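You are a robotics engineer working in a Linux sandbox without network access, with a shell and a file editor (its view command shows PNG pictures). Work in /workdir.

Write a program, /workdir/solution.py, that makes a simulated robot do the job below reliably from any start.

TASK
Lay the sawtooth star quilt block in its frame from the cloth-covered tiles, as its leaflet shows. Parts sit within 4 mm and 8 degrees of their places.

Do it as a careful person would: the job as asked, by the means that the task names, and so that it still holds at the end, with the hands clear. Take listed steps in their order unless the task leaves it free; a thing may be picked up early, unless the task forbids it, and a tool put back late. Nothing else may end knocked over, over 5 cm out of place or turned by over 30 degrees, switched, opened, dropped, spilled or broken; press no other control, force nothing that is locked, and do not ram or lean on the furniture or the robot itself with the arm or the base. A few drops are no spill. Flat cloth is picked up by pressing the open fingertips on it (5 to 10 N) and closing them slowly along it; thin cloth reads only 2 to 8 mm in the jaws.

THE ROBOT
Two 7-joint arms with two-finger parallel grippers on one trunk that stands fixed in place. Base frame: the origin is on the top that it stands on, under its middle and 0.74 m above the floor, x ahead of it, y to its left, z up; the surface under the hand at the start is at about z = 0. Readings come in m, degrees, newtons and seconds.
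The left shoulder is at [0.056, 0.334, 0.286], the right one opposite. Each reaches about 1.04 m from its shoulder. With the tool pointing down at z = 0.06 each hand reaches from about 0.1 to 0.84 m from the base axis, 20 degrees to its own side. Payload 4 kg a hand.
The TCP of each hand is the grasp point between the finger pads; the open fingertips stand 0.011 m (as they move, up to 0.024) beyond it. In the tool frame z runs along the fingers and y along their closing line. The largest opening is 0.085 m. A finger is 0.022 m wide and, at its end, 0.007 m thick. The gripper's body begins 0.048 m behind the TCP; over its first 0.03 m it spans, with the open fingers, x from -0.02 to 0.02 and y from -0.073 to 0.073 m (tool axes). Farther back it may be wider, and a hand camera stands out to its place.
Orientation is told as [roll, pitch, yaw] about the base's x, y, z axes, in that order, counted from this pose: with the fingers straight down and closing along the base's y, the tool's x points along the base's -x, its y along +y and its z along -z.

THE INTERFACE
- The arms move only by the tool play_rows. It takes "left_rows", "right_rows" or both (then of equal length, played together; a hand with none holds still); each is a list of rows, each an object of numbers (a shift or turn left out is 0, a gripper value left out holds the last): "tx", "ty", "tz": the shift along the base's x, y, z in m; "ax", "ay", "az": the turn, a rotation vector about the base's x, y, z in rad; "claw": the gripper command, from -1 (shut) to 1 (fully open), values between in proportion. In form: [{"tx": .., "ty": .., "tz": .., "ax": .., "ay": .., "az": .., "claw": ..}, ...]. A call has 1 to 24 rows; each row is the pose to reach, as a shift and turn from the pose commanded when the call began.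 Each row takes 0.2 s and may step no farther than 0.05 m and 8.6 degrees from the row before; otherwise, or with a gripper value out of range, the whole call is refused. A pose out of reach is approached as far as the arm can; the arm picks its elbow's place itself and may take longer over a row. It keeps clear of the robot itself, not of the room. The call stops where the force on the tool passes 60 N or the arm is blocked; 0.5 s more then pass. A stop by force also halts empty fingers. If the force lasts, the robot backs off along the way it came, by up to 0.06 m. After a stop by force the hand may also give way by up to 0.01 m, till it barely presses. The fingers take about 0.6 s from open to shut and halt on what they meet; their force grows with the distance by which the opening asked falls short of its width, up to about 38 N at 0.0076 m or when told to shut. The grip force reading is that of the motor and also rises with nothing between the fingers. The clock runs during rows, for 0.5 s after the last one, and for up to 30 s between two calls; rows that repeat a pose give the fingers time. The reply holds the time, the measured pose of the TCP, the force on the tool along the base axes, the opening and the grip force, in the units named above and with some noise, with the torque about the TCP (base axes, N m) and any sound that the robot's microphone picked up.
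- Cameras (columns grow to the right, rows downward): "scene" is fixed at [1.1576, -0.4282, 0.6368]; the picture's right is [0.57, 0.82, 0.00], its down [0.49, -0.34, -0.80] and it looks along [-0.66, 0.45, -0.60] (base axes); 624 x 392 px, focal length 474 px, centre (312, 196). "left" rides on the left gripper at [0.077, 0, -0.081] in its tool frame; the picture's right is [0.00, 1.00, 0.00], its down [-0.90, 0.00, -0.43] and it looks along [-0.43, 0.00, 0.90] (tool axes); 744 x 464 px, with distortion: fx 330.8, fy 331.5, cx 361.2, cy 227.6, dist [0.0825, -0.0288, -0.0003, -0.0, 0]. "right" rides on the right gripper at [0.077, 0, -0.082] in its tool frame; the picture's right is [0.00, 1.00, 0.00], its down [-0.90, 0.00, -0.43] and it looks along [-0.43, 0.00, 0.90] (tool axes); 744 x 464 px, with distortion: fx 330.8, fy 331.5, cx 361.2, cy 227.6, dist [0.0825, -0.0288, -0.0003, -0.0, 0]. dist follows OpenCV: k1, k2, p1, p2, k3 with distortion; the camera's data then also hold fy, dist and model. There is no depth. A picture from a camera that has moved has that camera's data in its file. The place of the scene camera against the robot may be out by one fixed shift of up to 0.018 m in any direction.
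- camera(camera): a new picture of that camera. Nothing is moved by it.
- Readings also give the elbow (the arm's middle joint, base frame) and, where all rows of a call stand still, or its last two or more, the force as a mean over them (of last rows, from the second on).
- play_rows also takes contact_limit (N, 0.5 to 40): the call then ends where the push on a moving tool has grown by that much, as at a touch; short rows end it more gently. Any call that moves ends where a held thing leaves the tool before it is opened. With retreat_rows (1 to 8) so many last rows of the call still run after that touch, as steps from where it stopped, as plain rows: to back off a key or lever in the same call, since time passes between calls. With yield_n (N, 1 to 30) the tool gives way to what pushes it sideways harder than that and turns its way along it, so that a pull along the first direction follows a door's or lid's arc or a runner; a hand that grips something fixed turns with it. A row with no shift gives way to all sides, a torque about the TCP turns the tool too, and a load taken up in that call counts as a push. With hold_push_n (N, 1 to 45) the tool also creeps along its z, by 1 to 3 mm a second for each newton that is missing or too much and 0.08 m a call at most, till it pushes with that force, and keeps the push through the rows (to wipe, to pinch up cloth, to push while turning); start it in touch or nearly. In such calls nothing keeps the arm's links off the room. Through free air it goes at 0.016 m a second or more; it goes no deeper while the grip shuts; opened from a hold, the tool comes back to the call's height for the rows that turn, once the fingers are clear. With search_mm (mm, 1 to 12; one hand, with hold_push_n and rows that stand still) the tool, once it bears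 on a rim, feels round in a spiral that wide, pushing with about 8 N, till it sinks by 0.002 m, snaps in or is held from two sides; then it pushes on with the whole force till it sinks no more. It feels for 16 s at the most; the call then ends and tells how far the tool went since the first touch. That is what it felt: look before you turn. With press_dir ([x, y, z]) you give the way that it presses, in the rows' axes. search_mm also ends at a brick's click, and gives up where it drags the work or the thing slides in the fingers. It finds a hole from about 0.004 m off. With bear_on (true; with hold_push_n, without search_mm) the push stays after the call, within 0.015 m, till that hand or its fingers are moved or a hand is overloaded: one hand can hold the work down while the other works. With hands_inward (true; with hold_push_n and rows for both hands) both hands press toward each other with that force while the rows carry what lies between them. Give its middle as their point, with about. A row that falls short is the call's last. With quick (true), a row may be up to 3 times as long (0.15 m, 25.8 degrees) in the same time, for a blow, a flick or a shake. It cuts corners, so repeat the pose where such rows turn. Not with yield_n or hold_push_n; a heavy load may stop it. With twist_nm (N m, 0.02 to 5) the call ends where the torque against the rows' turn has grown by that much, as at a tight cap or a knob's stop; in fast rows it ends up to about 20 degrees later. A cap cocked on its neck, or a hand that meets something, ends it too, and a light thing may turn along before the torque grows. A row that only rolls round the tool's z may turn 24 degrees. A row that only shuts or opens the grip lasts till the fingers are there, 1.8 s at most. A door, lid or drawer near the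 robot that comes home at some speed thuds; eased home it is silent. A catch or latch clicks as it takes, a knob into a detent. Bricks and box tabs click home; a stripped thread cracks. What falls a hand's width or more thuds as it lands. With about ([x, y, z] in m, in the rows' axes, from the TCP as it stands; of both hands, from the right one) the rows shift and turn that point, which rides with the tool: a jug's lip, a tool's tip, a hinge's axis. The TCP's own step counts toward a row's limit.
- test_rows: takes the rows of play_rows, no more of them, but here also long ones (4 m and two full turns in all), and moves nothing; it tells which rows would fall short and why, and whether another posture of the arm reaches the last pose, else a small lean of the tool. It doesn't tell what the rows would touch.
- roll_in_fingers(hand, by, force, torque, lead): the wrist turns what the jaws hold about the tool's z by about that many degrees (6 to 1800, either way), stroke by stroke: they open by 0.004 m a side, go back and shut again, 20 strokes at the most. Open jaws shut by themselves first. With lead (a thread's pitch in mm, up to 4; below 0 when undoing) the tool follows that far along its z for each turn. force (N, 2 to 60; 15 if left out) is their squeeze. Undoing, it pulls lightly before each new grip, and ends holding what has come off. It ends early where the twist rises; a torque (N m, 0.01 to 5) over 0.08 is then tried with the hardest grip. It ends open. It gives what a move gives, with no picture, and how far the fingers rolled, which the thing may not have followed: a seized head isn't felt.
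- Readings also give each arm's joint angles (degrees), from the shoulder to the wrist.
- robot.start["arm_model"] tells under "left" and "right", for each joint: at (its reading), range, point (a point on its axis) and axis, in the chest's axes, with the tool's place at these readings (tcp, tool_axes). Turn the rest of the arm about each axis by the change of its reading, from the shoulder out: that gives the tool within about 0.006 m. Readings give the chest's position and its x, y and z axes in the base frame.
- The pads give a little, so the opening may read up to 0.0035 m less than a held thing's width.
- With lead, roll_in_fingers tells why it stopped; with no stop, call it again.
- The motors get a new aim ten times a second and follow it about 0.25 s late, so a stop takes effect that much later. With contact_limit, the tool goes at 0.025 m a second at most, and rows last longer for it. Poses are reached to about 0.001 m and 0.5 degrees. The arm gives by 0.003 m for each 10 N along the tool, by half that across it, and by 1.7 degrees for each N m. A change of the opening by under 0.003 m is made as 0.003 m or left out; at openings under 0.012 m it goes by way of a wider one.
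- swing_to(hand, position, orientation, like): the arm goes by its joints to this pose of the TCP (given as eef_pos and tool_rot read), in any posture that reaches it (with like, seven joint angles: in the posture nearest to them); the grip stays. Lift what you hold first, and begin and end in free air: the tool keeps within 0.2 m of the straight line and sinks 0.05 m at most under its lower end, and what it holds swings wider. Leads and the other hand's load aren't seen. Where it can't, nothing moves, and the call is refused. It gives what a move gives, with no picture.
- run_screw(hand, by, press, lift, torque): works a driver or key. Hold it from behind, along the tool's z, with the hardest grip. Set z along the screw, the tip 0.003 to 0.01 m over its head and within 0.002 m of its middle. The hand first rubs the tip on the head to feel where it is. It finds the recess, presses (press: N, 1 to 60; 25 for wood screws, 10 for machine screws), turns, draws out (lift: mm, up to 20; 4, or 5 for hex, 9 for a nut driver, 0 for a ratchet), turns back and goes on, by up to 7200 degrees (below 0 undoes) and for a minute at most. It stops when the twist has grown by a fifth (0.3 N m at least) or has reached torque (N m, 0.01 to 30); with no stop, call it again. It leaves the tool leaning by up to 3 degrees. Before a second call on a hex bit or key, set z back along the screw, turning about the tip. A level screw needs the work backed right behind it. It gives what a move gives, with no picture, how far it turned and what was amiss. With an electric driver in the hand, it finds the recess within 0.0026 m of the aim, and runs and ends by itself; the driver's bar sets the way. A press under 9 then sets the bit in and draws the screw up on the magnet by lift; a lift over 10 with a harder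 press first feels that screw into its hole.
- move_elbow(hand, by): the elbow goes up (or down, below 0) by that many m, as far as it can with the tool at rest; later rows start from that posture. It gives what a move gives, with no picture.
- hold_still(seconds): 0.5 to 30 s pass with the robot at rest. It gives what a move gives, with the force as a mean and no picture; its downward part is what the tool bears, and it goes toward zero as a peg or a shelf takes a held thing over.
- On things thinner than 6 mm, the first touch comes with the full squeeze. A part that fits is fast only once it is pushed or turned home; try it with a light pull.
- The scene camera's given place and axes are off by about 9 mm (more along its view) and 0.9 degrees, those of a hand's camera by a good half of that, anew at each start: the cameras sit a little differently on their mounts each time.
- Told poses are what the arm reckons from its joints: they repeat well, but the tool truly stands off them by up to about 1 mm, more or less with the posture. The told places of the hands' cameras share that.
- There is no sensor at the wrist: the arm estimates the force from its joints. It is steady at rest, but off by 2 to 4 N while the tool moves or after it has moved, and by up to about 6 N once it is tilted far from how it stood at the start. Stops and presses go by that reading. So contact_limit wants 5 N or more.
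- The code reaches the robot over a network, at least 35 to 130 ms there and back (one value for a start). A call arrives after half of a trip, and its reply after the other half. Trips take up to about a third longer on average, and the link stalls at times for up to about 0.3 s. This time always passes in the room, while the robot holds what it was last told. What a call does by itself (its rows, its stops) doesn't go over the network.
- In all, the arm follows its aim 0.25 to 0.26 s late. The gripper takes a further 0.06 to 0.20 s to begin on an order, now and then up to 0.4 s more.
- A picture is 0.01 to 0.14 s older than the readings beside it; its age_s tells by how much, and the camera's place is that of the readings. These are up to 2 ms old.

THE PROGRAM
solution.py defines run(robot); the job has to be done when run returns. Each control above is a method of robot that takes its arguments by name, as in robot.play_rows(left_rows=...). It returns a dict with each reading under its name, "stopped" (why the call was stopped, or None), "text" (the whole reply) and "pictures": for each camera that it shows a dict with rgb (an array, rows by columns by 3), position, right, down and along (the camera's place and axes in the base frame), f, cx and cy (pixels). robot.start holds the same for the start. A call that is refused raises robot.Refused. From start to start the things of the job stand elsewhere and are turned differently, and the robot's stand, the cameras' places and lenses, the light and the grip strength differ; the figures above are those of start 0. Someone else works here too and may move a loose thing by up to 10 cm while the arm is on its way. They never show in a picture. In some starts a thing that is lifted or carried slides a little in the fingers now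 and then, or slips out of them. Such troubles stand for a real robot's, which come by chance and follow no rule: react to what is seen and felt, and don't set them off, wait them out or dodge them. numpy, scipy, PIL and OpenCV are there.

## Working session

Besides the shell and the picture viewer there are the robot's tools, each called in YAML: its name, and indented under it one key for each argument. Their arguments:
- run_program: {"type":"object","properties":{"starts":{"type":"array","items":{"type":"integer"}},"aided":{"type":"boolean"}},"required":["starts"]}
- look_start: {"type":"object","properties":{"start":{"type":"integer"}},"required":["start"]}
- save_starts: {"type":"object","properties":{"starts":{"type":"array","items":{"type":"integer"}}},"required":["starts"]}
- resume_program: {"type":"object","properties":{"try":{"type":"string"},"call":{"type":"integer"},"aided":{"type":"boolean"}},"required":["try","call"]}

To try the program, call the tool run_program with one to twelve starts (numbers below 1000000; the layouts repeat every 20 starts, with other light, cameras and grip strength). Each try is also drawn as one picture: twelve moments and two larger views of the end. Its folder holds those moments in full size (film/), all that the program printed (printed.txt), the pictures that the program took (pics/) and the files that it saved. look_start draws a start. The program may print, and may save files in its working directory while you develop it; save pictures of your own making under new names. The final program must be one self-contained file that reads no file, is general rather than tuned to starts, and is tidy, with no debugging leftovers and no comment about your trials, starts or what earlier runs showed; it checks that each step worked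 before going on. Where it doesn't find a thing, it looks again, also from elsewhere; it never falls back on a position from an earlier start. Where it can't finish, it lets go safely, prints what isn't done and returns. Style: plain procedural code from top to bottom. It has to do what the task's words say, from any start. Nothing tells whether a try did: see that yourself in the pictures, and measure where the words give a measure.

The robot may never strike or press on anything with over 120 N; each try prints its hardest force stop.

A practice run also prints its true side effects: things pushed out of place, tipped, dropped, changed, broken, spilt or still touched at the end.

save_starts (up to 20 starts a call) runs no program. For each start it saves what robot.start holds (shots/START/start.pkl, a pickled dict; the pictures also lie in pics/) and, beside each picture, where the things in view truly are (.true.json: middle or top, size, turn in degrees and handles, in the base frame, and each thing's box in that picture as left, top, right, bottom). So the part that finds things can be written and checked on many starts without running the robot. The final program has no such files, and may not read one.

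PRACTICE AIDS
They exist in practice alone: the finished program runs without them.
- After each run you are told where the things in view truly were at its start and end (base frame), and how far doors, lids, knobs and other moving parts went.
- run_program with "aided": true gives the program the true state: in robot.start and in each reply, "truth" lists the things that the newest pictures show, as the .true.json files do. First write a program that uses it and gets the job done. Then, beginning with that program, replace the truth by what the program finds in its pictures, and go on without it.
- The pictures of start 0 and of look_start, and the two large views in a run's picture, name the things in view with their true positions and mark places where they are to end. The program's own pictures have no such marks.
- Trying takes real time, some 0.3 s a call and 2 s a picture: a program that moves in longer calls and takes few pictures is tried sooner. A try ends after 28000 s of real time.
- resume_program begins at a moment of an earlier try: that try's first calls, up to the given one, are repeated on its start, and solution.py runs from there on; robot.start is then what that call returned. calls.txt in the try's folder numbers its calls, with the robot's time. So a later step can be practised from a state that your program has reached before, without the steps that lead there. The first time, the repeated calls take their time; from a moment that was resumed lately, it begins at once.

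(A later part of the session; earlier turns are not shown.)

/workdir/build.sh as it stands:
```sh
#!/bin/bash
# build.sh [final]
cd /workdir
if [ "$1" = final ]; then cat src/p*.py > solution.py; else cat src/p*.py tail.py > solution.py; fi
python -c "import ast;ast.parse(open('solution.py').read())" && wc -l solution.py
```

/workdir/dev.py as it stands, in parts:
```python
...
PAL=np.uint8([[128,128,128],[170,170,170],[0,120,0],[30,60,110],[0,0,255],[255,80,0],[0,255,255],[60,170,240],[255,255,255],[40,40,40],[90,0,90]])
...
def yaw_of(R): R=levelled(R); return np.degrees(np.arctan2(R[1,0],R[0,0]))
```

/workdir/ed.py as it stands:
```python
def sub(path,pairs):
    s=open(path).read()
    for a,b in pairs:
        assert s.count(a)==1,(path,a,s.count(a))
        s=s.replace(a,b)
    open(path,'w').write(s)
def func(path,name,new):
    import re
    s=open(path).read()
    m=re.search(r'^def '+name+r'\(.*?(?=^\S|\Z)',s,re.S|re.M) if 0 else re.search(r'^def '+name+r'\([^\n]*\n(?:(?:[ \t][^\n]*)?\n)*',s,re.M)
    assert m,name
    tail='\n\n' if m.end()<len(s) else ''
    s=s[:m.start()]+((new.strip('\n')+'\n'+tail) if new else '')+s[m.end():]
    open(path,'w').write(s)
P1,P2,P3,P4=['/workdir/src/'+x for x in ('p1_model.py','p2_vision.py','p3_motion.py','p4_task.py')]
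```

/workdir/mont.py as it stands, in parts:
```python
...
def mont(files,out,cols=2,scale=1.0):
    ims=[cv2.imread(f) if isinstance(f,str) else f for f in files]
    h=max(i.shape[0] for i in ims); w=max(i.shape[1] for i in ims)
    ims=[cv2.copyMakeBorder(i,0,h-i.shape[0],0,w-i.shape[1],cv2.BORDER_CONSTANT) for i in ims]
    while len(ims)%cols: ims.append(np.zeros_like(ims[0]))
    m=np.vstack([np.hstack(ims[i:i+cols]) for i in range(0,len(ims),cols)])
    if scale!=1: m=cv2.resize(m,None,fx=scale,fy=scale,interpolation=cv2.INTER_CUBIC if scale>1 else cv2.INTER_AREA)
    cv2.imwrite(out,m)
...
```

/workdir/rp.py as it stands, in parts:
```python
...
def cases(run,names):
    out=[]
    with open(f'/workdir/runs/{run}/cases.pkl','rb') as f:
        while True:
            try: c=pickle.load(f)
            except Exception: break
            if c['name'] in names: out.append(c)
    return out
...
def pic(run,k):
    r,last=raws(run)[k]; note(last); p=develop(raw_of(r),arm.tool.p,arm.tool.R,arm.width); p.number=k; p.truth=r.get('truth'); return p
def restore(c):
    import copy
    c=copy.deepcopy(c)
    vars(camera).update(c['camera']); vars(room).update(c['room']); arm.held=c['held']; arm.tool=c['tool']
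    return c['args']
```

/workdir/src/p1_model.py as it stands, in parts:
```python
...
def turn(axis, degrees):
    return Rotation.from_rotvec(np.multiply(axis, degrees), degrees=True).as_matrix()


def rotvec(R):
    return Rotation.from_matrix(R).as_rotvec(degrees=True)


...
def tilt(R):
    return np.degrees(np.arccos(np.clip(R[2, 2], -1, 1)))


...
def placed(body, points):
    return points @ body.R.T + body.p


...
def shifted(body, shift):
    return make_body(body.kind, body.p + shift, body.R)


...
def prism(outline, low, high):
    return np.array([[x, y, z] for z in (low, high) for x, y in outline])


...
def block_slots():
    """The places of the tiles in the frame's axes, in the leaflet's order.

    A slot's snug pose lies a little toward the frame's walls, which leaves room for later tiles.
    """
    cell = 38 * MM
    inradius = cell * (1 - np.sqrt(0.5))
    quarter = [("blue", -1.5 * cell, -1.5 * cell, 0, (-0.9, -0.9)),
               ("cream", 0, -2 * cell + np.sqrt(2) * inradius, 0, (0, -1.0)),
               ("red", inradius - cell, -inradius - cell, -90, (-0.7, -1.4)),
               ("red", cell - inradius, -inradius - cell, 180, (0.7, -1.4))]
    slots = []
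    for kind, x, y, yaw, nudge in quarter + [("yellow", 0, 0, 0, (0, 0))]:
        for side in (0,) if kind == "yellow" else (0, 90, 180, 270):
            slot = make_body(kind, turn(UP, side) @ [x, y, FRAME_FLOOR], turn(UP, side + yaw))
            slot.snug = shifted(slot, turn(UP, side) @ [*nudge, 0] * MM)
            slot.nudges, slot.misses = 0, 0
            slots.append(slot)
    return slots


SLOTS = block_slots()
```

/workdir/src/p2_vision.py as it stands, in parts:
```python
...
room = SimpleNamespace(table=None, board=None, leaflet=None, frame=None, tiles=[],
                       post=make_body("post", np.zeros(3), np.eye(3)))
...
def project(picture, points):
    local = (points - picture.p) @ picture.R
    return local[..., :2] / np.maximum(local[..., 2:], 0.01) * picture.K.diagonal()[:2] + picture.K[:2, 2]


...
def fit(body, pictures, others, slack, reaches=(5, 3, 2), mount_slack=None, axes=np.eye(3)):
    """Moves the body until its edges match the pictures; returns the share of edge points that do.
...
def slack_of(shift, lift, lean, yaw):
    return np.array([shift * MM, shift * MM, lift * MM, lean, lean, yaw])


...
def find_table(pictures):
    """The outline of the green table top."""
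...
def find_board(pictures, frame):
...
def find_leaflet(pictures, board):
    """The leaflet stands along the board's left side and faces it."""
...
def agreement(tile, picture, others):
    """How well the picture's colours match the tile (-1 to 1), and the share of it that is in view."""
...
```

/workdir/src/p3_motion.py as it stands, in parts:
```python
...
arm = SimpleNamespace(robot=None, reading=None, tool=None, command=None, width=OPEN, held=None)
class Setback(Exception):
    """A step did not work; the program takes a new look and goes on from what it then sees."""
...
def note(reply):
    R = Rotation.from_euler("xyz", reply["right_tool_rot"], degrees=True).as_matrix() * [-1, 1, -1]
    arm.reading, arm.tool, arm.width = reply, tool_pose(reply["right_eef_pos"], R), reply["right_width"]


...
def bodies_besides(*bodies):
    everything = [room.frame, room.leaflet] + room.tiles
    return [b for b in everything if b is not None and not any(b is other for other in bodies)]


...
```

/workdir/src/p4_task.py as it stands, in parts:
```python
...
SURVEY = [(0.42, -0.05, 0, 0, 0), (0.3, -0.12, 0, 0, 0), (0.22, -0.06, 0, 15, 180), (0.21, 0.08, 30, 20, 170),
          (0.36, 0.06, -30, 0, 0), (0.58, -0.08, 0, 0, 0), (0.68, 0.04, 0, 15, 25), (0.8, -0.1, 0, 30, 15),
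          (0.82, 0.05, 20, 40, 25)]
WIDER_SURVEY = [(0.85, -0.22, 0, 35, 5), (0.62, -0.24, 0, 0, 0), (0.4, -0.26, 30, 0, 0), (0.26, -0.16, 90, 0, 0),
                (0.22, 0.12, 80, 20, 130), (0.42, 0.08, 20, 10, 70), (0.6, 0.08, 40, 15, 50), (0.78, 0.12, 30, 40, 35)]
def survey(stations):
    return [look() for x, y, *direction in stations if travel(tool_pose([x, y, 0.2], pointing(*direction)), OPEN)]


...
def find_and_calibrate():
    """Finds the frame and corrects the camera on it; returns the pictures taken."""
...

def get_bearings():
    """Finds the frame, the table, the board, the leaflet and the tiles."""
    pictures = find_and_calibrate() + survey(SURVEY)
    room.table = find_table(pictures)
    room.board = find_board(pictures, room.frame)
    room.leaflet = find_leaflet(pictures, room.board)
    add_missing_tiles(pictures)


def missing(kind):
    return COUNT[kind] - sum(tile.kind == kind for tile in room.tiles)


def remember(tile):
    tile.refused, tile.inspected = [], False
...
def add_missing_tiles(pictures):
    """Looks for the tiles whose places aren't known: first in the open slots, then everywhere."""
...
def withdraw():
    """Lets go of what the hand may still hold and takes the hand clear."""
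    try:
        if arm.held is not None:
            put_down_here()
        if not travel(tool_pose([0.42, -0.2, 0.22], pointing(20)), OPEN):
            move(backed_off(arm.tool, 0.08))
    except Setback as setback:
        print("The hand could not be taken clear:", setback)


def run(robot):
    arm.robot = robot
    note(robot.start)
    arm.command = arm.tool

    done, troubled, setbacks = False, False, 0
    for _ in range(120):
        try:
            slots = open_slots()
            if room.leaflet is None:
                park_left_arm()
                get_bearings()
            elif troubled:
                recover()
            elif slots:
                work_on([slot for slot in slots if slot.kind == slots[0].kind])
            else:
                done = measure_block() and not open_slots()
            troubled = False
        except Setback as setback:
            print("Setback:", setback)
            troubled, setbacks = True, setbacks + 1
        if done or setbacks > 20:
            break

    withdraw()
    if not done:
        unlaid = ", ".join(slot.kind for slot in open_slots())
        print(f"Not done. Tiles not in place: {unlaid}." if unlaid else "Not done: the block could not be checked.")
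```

```bash
cd /workdir && cat > e4.py <<'EOF'
exec(open('ed.py').read())
func(P4,'get_bearings','''
def get_bearings():
    """Finds the frame, the table, the board, the leaflet and the tiles."""
    pictures = find_and_calibrate()
    for stations in (SURVEY, WIDER_SURVEY):
        pictures += survey(stations)
        board = find_board(pictures, room.frame)
        leaflet = find_leaflet(pictures, board)
        if min(board.quality, leaflet.quality) > 0.5:
            room.table, room.board, room.leaflet = find_table(pictures), board, leaflet
            add_missing_tiles(pictures)
            return
    raise Setback("the board or the leaflet was not found")
''')
sub(P4,[
("""def run(robot):
    arm.robot = robot
    note(robot.start)
    arm.command = arm.tool

""","""def begin(robot):
    \"\"\"Takes the first readings, with nothing known of the room.\"\"\"
    note(robot.start)
    arm.robot, arm.command, arm.held = robot, arm.tool, None
    room.table, room.board, room.leaflet, room.frame, room.tiles = None, None, None, None, []
    for slot in SLOTS:
        slot.nudges, slot.misses = 0, 0


def run(robot):
    begin(robot)
"""),
("""        except Setback as setback:
            print("Setback:", setback)
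""","""        except (Setback, ValueError, cv2.error) as setback:
            print("Setback:", setback)
"""),
])
sub(P1,[("""            slot.nudges, slot.misses = 0, 0
""","")])
EOF
python e4.py; cat > t45.py <<'EOF'
import sys
exec(open('rp.py').read())
ims=[]
for run in sys.argv[1:]:
    c=cases(run,['work_on'])[0]; restore(c)
    for t in sorted(room.tiles,key=lambda t:t.quality)[:3]:
        V=[pic(run,k) for k in t.views]; others=bodies_besides(t)
        print(run[-8:],t.kind,t.p.round(3),round(tilt(t.R)),'q',round(t.quality,2),[(k,round(np.linalg.norm(v.p-t.p),2),*np.round(agreement(t,v,others),2).tolist(),round(fit(shifted(t,0),[v],others,slack_of(1,.1,.1,1),(3,2)),2)) for k,v in zip(t.views,V)])
        for v in V[:2]:
            u=project(v,t.p); 
            for im in (v.rgb[...,::-1].copy(),PAL[v.labels]):
                ims.append(cv2.resize(cv2.getRectSubPix(im,(110,110),(float(u[0]),float(u[1]))),(190,190)))
        if len(V)==1: ims+=[ims[-1]*0]*2
mont(ims,'v/a.png',8)
EOF
timeout 500 python t45.py 010_start117 010_start104 009_start14 011_start210
```

```text
start117 red [ 0.378 -0.178  0.   ] 0 q 0.52 [(8, np.float64(0.3), 0.54, 1.0, np.float64(0.95)), (7, np.float64(0.34), 0.78, 1.0, np.float64(0.83)), (12, np.float64(0.42), 0.56, 1.0, np.float64(0.61))]
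start117 blue [0.105 0.143 0.007] 17 q 0.56 [(10, np.float64(0.33), 0.62, 1.0, np.float64(0.92)), (9, np.float64(0.4), 0.63, 1.0, np.float64(0.92)), (6, np.float64(0.53), 0.52, 1.0, np.float64(0.83))]
start117 red [ 0.168 -0.119  0.   ] 0 q 0.57 [(9, np.float64(0.32), 0.87, 1.0, np.float64(0.78)), (8, np.float64(0.36), 0.8, 1.0, np.float64(0.68)), (10, np.float64(0.38), 0.67, 1.0, np.float64(0.65)), (11, np.float64(0.41), 0.62, 1.0, np.float64(0.69))]
start104 cream [ 0.715 -0.017  0.008] 0 q 0.63 [(4, np.float64(0.28), 0.89, 1.0, np.float64(0.96)), (13, np.float64(0.29), 0.91, 1.0, np.float64(0.92)), (2, np.float64(0.31), 0.92, 0.83, np.float64(0.98)), (14, np.float64(0.33), 0.59, 1.0, np.float64(0.98))]
start104 red [ 0.253 -0.04   0.008] 0 q 0.66 [(9, np.float64(0.25), 0.91, 1.0, np.float64(1.0)), (10, np.float64(0.29), 0.89, 1.0, np.float64(0.96)), (8, np.float64(0.3), 0.82, 1.0, np.float64(0.97)), (11, np.float64(0.32), 0.89, 1.0, np.float64(0.98))]
start104 red [0.25  0.092 0.008] 0 q 0.68 [(10, np.float64(0.25), 0.81, 0.95, np.float64(1.0)), (9, np.float64(0.29), 0.88, 1.0, np.float64(0.99)), (11, np.float64(0.33), 0.87, 1.0, np.float64(0.95)), (8, np.float64(0.36), 0.83, 1.0, np.float64(0.94))]
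_start14 red [0.204 0.194 0.   ] 0 q 0.57 [(10, np.float64(0.28), 0.9, 0.68, np.float64(0.94)), (9, np.float64(0.37), 0.87, 0.87, np.float64(0.9)), (11, np.float64(0.39), 0.86, 1.0, np.float64(0.92)), (6, np.float64(0.43), 0.87, 1.0, np.float64(0.95))]
_start14 red [0.272 0.034 0.008] 0 q 0.63 [(10, np.float64(0.26), 0.73, 1.0, np.float64(0.99)), (9, np.float64(0.26), 0.83, 0.76, np.float64(0.98)), (11, np.float64(0.31), 0.92, 1.0, np.float64(0.96)), (6, np.float64(0.31), 0.89, 1.0, np.float64(0.94))]
_start14 blue [0.267 0.113 0.008] 0 q 0.71 [(9, np.float64(0.3), 0.79, 0.76, np.float64(0.97)), (11, np.float64(0.32), 0.69, 1.0, np.float64(0.95)), (3, np.float64(0.33), 0.77, 0.68, np.float64(0.98)), (6, np.float64(0.34), 0.78, 1.0, np.float64(0.95))]
start210 red [ 0.142 -0.12   0.   ] 0 q 0.68 [(9, np.float64(0.31), 0.86, 1.0, np.float64(0.85)), (8, np.float64(0.36), 0.71, 1.0, np.float64(0.77)), (10, np.float64(0.38), 0.8, 1.0, np.float64(0.76)), (11, np.float64(0.42), 0.72, 1.0, np.float64(0.81))]
start210 cream [0.82  0.004 0.008] 0 q 0.7 [(13, np.float64(0.29), 0.86, 0.87, np.float64(0.98)), (15, np.float64(0.3), 0.93, 1.0, np.float64(0.89)), (14, np.float64(0.32), 0.95, 1.0, np.float64(0.93)), (1, np.float64(0.41), 0.77, 0.89, np.float64(0.97))]
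start210 cream [ 0.715 -0.015  0.008] 0 q 0.71 [(4, np.float64(0.27), 0.89, 1.0, np.float64(0.97)), (13, np.float64(0.29), 0.92, 1.0, np.float64(0.94)), (2, np.float64(0.31), 0.86, 0.61, np.float64(0.93)), (14, np.float64(0.33), 0.79, 1.0, np.float64(0.97))]
```

View /workdir/v/a.png

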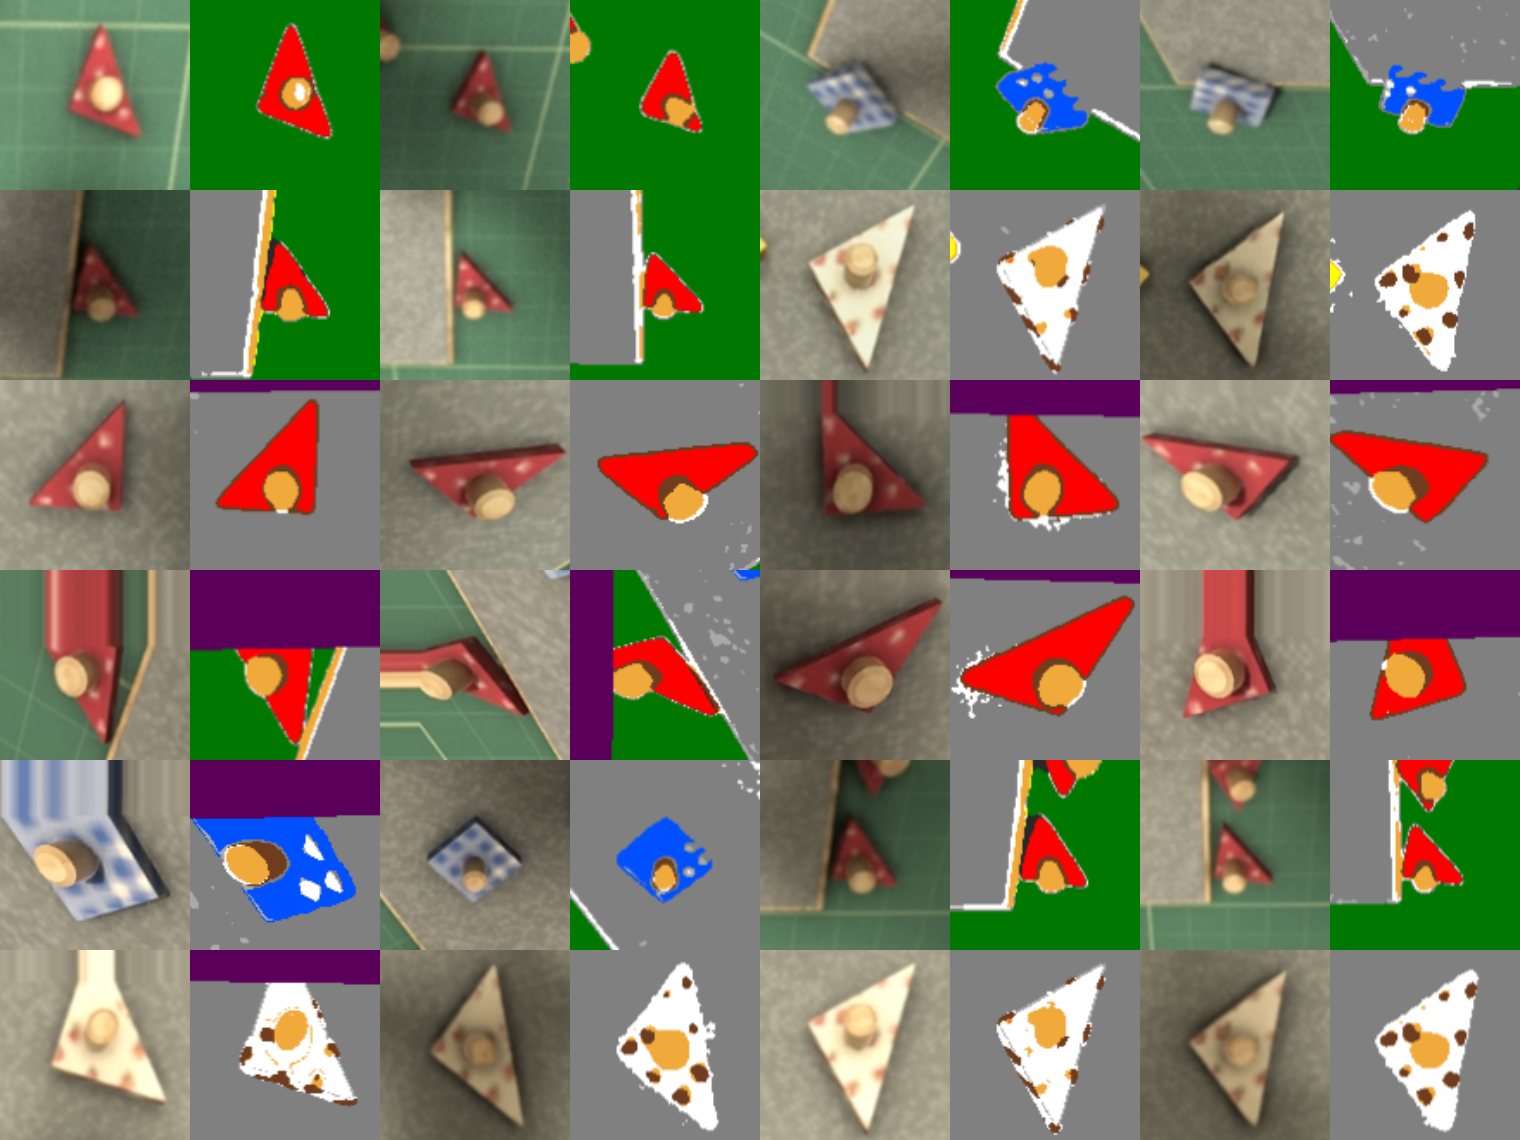

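```bash
cd /workdir && cat > t46.py <<'EOF'
# joint refinement of the mount on tiles + frame
import sys
exec(open('rp.py').read())
for run in sys.argv[1:]:
    c=cases(run,['work_on'])[0]; restore(c); P={k:pic(run,k) for k in range(1,16)}
    def resid():
        E={}
        for t in room.tiles:
            for k in t.views:
                b=shifted(t,0); fit(b,[P[k]],bodies_besides(t),slack_of(3,.01,.01,.1),(4,3,2)); E.setdefault(k,[]).append((b.p-t.p)[:2]*1e3)
        return E
    E=resid()
    print(run,'shift',(camera.shift*1e3).round(1),rotvec(camera.twist).round(2),'rms',np.sqrt(np.mean(np.vstack(list(E.values()))**2)).round(2))
    print('   ',' '.join(f"{k}:{np.mean(v,0).round(1)}±{np.std(v,0).max():.1f}" for k,v in sorted(E.items()) if len(v)>2))
EOF
timeout 500 python t46.py 010_start117 010_start104 009_start14 011_start210 010_start109 011_start212
```

```text
010_start117 shift [  4.4   0.5 -12.3] [-0.    0.2  -0.18] rms 1.16
    1:[ 0.5 -2.6]±2.0 3:[-0.7  0.7]±1.0 5:[-0.6  0.7]±0.6 6:[-1.6  2.5]±1.6 7:[ 0. -0.]±0.4 8:[0.2 0.3]±0.7 9:[ 0.5 -0.4]±0.6 10:[-0.9 -1.2]±0.8 11:[-0.9 -0. ]±0.9 13:[-0.3 -0.1]±0.7 14:[0.9 0.5]±0.5 15:[-0.3  0.3]±0.6
010_start104 shift [-1.4 -0.5  7.8] [0.02 1.   0.45] rms 0.84
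    2:[ 0.4 -0.8]±1.0 3:[-0.4 -0.2]±0.5 4:[-0.1  0.1]±0.2 5:[-0.6  0.6]±0.7 6:[-0.3  1.6]±0.4 7:[0.2 0.5]±0.7 8:[0.9 0.6]±0.5 9:[ 0.3 -0.1]±0.1 10:[-0.3 -0.6]±0.2 11:[-0.8  0.3]±1.0 13:[-0.9  0.4]±1.1 14:[-0.   0.7]±0.9
009_start14 shift [-3.1  0.2  8.4] [-0.02 -0.57  0.04] rms 0.64
    2:[ 0.  -0.3]±0.3 3:[ 0.1 -0.3]±0.2 6:[-0.8  1.3]±0.8 7:[-0.1  0.4]±0.5 8:[0.1 0.3]±0.5 9:[ 0.6 -0.2]±0.3 10:[-0.3 -0.7]±0.4 11:[-0.4  0.5]±0.6 13:[-0.3  0.5]±0.6 14:[0.4 0.7]±0.4
011_start210 shift [-0.8 -4.7  8.1] [-0.41  0.4   0.42] rms 0.59
    2:[ 0.6 -0.2]±0.2 4:[-0.2 -0.1]±0.2 5:[-0.5  0.1]±0.6 6:[-0.3  0.8]±0.6 7:[0.3 0.5]±0.7 8:[0.1 0.4]±0.5 9:[0.3 0.3]±0.2 10:[-0.  -0.9]±0.4 11:[-0.5  0.2]±0.6 13:[-0.7  0.3]±0.4 14:[0.2 0.6]±0.5 15:[-0.4  0.1]±0.2
010_start109 shift [-2.9  3.5  1.7] [-0.05 -0.39  0.31] rms 0.34
    1:[ 0.2 -0.7]±0.3 2:[ 0.3 -0.4]±0.2 3:[ 0.1 -0.1]±0.2 4:[0.1 0.2]±0.2 5:[-0.6  0.1]±0.2 6:[-0.1  0.5]±0.2 7:[-0.   0.1]±0.1 8:[0.3 0.2]±0.3 9:[ 0.1 -0. ]±0.1 10:[-0.3 -0.4]±0.2 11:[-0.1  0. ]±0.2 13:[-0.5 -0.1]±0.3 14:[-0.1  0.4]±0.5
011_start212 shift [ 2.6  0.9 -8. ] [-0.37 -0.26 -0.24] rms 0.35
    1:[ 0.4 -0.2]±0.4 2:[ 0.4 -0.1]±0.2 3:[-0.5 -0.4]±0.2 4:[-0.   0.1]±0.1 5:[-0. -0.]±0.2 6:[-0.3  0.5]±0.4 7:[-0.3  0.3]±0.2 8:[-0.2  0.4]±0.4 9:[0.  0.3]±0.1 10:[ 0.5 -0.1]±0.2 11:[0.  0.1]±0.4 13:[-0.1 -0.1]±0.1 14:[-0.4  0.1]±0.3
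```

```bash
cd /workdir && cat > t47.py <<'EOF'
# bundle adjustment over tiles + frame: mount, focal scale, radial term
import sys
from scipy.optimize import least_squares
exec(open('rp.py').read())
for run in sys.argv[1:]:
    c=cases(run,['work_on'])[0]; restore(c); P={k:pic(run,k) for k in range(1,16)}
    obs=[]; bodies=[t for t in room.tiles if tilt(t.R)<1]+[room.frame]
    for i,t in enumerate(bodies):
        for k,p in P.items():
            if np.linalg.norm(p.p-t.p)>0.42: continue
            others=bodies_besides(t)
            if t.kind!='frame' and agreement(t,p,others)[1]<0.9: continue
            b=shifted(t,0); s=fit(b,[p],others,slack_of(3,.01,.01,.5) if t.kind!='frame' else slack_of(3,3,1,1),(5,3,2))
            if s<0.75: continue
            pts=np.array([[0,0,PLATE]]) if t.kind!='frame' else prism(SQUARE*FRAME_OUTER,0,FRAME_RIM)[4:]
            for q in pts:
                u=project(p,placed(b,q))
                if 0<u[0]<744 and 0<u[1]<464: obs.append((i,p,q,u))
    def res(x,use):
        out=[]; g=x[:8]*use
        for i,p,q,u in obs:
            b=bodies[i]; w=b.p+np.r_[x[9+2*i:11+2*i]*MM,0]+(turn(UP,x[8])@b.R@q if b.kind=='frame' else b.R@q)
            l=(w-p.p-p.R@g[:3]*MM)@(p.R@turn(g[3:6],1)); n=l[:2]/l[2]; n=n*(1+g[6]/100+g[7]/100*(n@n))
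            out.append(n*p.K.diagonal()[:2]+p.K[:2,2]-u)
        return np.ravel(out)
    print(run,len(obs),(camera.shift*1e3).round(1),rotvec(camera.twist).round(2))
    for name,use in (('none',[0]*8),('mount',[1]*6+[0,0]),('+f',[1]*7+[0]),('+f+k',[1]*8)):
        r=least_squares(res,np.zeros(9+2*len(bodies)),args=(np.array(use),),loss='soft_l1',f_scale=0.5,max_nfev=8)
        print('   ',name,'rms px',np.sqrt(np.mean(r.fun**2)).round(2),(r.x[:8]*use).round(2),flush=True)
EOF
(timeout 550 python t47.py 010_start117 010_start104 009_start14 > v/o1.txt 2>&1 &); timeout 550 python t47.py 011_start210 010_start109 011_start212; sleep 15; cat v/o1.txt
```

```text
011_start210 87 [-0.8 -4.7  8.1] [-0.41  0.4   0.42]
    none rms px 0.48 [-0.  0. -0.  0.  0.  0. -0. -0.]
    mount rms px 0.32 [ 0.2   0.3   0.18  0.12 -0.03 -0.18  0.   -0.  ]
    +f rms px 0.32 [ 0.25  0.2  -0.32  0.09 -0.04 -0.18  0.22  0.  ]
    +f+k rms px 0.32 [ 0.28  0.23 -0.51  0.1  -0.04 -0.18  0.25  0.1 ]
010_start109 88 [-2.9  3.5  1.7] [-0.05 -0.39  0.31]
    none rms px 0.31 [-0.  0. -0. -0.  0.  0.  0. -0.]
    mount rms px 0.25 [-0.06 -0.22  0.1  -0.    0.03 -0.08 -0.   -0.  ]
    +f rms px 0.24 [ 0.04 -0.38 -0.86 -0.04  0.01 -0.08  0.4  -0.  ]
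    +f+k rms px 0.24 [ 0.06 -0.38 -0.96 -0.04  0.01 -0.08  0.4   0.07]
011_start212 84 [ 2.6  0.9 -8. ] [-0.37 -0.26 -0.24]
    none rms px 0.35 [ 0.  0.  0.  0. -0. -0. -0.  0.]
    mount rms px 0.27 [-0.02  0.11  0.35  0.06 -0.01  0.06 -0.    0.  ]
    +f rms px 0.26 [ 0.12 -0.01 -0.67  0.03 -0.03  0.06  0.41  0.  ]
    +f+k rms px 0.26 [ 0.14  0.   -0.72  0.03 -0.03  0.06  0.42  0.03]
010_start117 73 [  4.4   0.5 -12.3] [-0.    0.2  -0.18]
    none rms px 0.84 [ 0. -0. -0. -0. -0.  0.  0.  0.]
    mount rms px 0.45 [-0.33  0.62  0.14  0.17  0.11 -0.4  -0.    0.  ]
    +f rms px 0.43 [-0.25  0.3  -1.32  0.1   0.1  -0.4   0.57 -0.  ]
    +f+k rms px 0.43 [-0.23  0.33 -1.35  0.11  0.1  -0.4   0.55  0.06]
010_start104 83 [-1.4 -0.5  7.8] [0.02 1.   0.45]
    none rms px 0.74 [-0.  0. -0. -0.  0. -0.  0.  0.]
    mount rms px 0.44 [-0.12  0.54  0.16  0.16  0.05 -0.33 -0.    0.  ]
    +f rms px 0.41 [ 0.08  0.21 -1.32  0.08  0.02 -0.33  0.64  0.  ]
    +f+k rms px 0.41 [ 0.1   0.25 -1.46  0.09  0.01 -0.33  0.64  0.09]
009_start14 85 [-3.1  0.2  8.4] [-0.02 -0.57  0.04]
    none rms px 0.46 [ 0.  0.  0. -0. -0.  0. -0. -0.]
    mount rms px 0.32 [-0.21  0.12  0.03  0.07  0.07 -0.2  -0.   -0.  ]
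    +f rms px 0.3 [ 0.02 -0.14 -1.29  0.    0.02 -0.2   0.57  0.  ]
    +f+k rms px 0.3 [ 0.05 -0.13 -1.38  0.01  0.02 -0.2   0.58  0.06]
```

```bash
cd /workdir && cat > t48.py <<'EOF'
# recalibrate on all survey pictures, then run the finder
import sys
exec(open('rp.py').read())
for run in sys.argv[1:]:
    c=cases(run,['add_missing_tiles'])[0]; ks=restore(c)[0]; old=cases(run,['work_on'])[0]['room']
    P=[pic(run,k) for k in ks]; t0=time.time(); s0,w0,y0=camera.shift.copy(),camera.twist.copy(),yaw_of(room.frame.R)
    sh=fit(room.frame,P,[],slack_of(3,0.01,0.01,1),(4,3,2,2),slack_of(3,3,0.5,0.5))
    room.tiles=[]; add_missing_tiles(P)
    print(run[-8:],round(sh,2),((camera.shift-s0)*1e3).round(1),rotvec(w0.T@camera.twist).round(2),'yaw',round(y0,2),round(yaw_of(room.frame.R),2),'n',len(room.tiles),'q',np.sort([t.quality for t in room.tiles])[:3].round(2),np.mean([t.quality for t in room.tiles]).round(2),np.sort([t.quality for t in old['tiles']])[:3].round(2),np.mean([t.quality for t in old['tiles']]).round(2),round(time.time()-t0),flush=True)
EOF
(timeout 550 python t48.py 010_start117 010_start104 009_start14 011_start202 011_start206 > v/o1.txt 2>&1 &); timeout 550 python t48.py 011_start210 010_start109 011_start212 009_start0 010_start102 011_start211 009_start11; sleep 15; cat v/o1.txt
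```

```text
start210 0.92 [ 0.7  0.4 -0.1] [ 0.09 -0.12 -0.2 ] yaw -0.19 -0.0 n 17 q [0.7  0.76 0.79] 0.86 [0.68 0.7  0.71] 0.8 7
start109 0.93 [0.1 0.3 0. ] [ 0.08 -0.01 -0.05] yaw -0.03 0.04 n 17 q [0.88 0.91 0.92] 0.94 [0.88 0.9  0.9 ] 0.93 4
start212 0.94 [0.1 0.1 0. ] [ 0.03 -0.02  0.02] yaw 0.15 0.13 n 17 q [0.78 0.86 0.86] 0.92 [0.78 0.85 0.85] 0.91 9
9_start0 0.91 [-0.2  0.6 -0. ] [ 0.13  0.09 -0.25] yaw -0.27 -0.03 n 17 q [0.7  0.86 0.89] 0.91 [0.65 0.67 0.71] 0.79 14
start102 0.93 [0. 0. 0.] [-0.    0.01 -0.09] yaw 10.85 10.94 n 17 q [0.66 0.72 0.73] 0.83 [0.68 0.69 0.73] 0.82 18
start211 0.93 [0.1 0.5 0. ] [ 0.13 -0.02 -0.01] yaw -0.3 -0.3 n 17 q [0.79 0.79 0.84] 0.9 [0.77 0.77 0.78] 0.88 7
_start11 0.93 [-0.1 -0.  -0. ] [-0.01  0.04 -0.13] yaw -0.53 -0.4 n 17 q [0.82 0.86 0.88] 0.92 [0.7  0.73 0.77] 0.86 7
start117 0.86 [-0.1  1.5  0.1] [ 0.31  0.09 -0.39] yaw -0.5 -0.07 n 17 q [0.72 0.76 0.77] 0.86 [0.52 0.56 0.57] 0.66 7
start104 0.91 [0.  0.6 0. ] [ 0.15  0.04 -0.27] yaw -0.41 -0.12 n 17 q [0.72 0.78 0.85] 0.9 [0.63 0.66 0.68] 0.76 6
_start14 0.92 [-0.2  0.3 -0. ] [ 0.06  0.07 -0.12] yaw 10.84 10.97 n 17 q [0.71 0.75 0.81] 0.89 [0.57 0.63 0.71] 0.83 5
start202 0.94 [0.2 0.1 0. ] [ 0.01 -0.03 -0.  ] yaw 11.02 11.01 n 17 q [0.69 0.77 0.81] 0.87 [0.67 0.75 0.76] 0.86 41
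start206 0.93 [-0.4  0.3 -0. ] [ 0.08  0.09 -0.02] yaw -0.01 0.05 n 17 q [0.71 0.76 0.78] 0.89 [0.7  0.75 0.78] 0.89 6
```

```bash
cd /workdir && cat > e5.py <<'EOF'
exec(open('ed.py').read())
sub(P4,[
("""        pictures += survey(stations)
        board = find_board(pictures, room.frame)
""","""        pictures += survey(stations)
        # Views of the frame from afar tell the camera's roll from the frame's own turn.
        fit(room.frame, pictures, [], slack_of(3, 0.01, 0.01, 1), (4, 3, 2, 2), slack_of(3, 3, 0.5, 0.5))
        board = find_board(pictures, room.frame)
""")])
EOF
python e5.py && ./build.sh && awk 'length>120{print FILENAME":"FNR": "length}' src/p*.py; sed -n '/^def begin/,$p' src/p4_task.py
```

```text
1850 solution.py
def begin(robot):
    """Takes the first readings, with nothing known of the room."""
    note(robot.start)
    arm.robot, arm.command, arm.held = robot, arm.tool, None
    room.table, room.board, room.leaflet, room.frame, room.tiles = None, None, None, None, []
    for slot in SLOTS:
        slot.nudges, slot.misses = 0, 0


def run(robot):
    begin(robot)
    done, troubled, setbacks = False, False, 0
    for _ in range(120):
        try:
            slots = open_slots()
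            if room.leaflet is None:
                park_left_arm()
                get_bearings()
            elif troubled:
                recover()
            elif slots:
                work_on([slot for slot in slots if slot.kind == slots[0].kind])
            else:
                done = measure_block() and not open_slots()
            troubled = False
        except (Setback, ValueError, cv2.error) as setback:
            print("Setback:", setback)
            troubled, setbacks = True, setbacks + 1
        if done or setbacks > 20:
            break

    withdraw()
    if not done:
        unlaid = ", ".join(slot.kind for slot in open_slots())
        print(f"Not done. Tiles not in place: {unlaid}." if unlaid else "Not done: the block could not be checked.")
```

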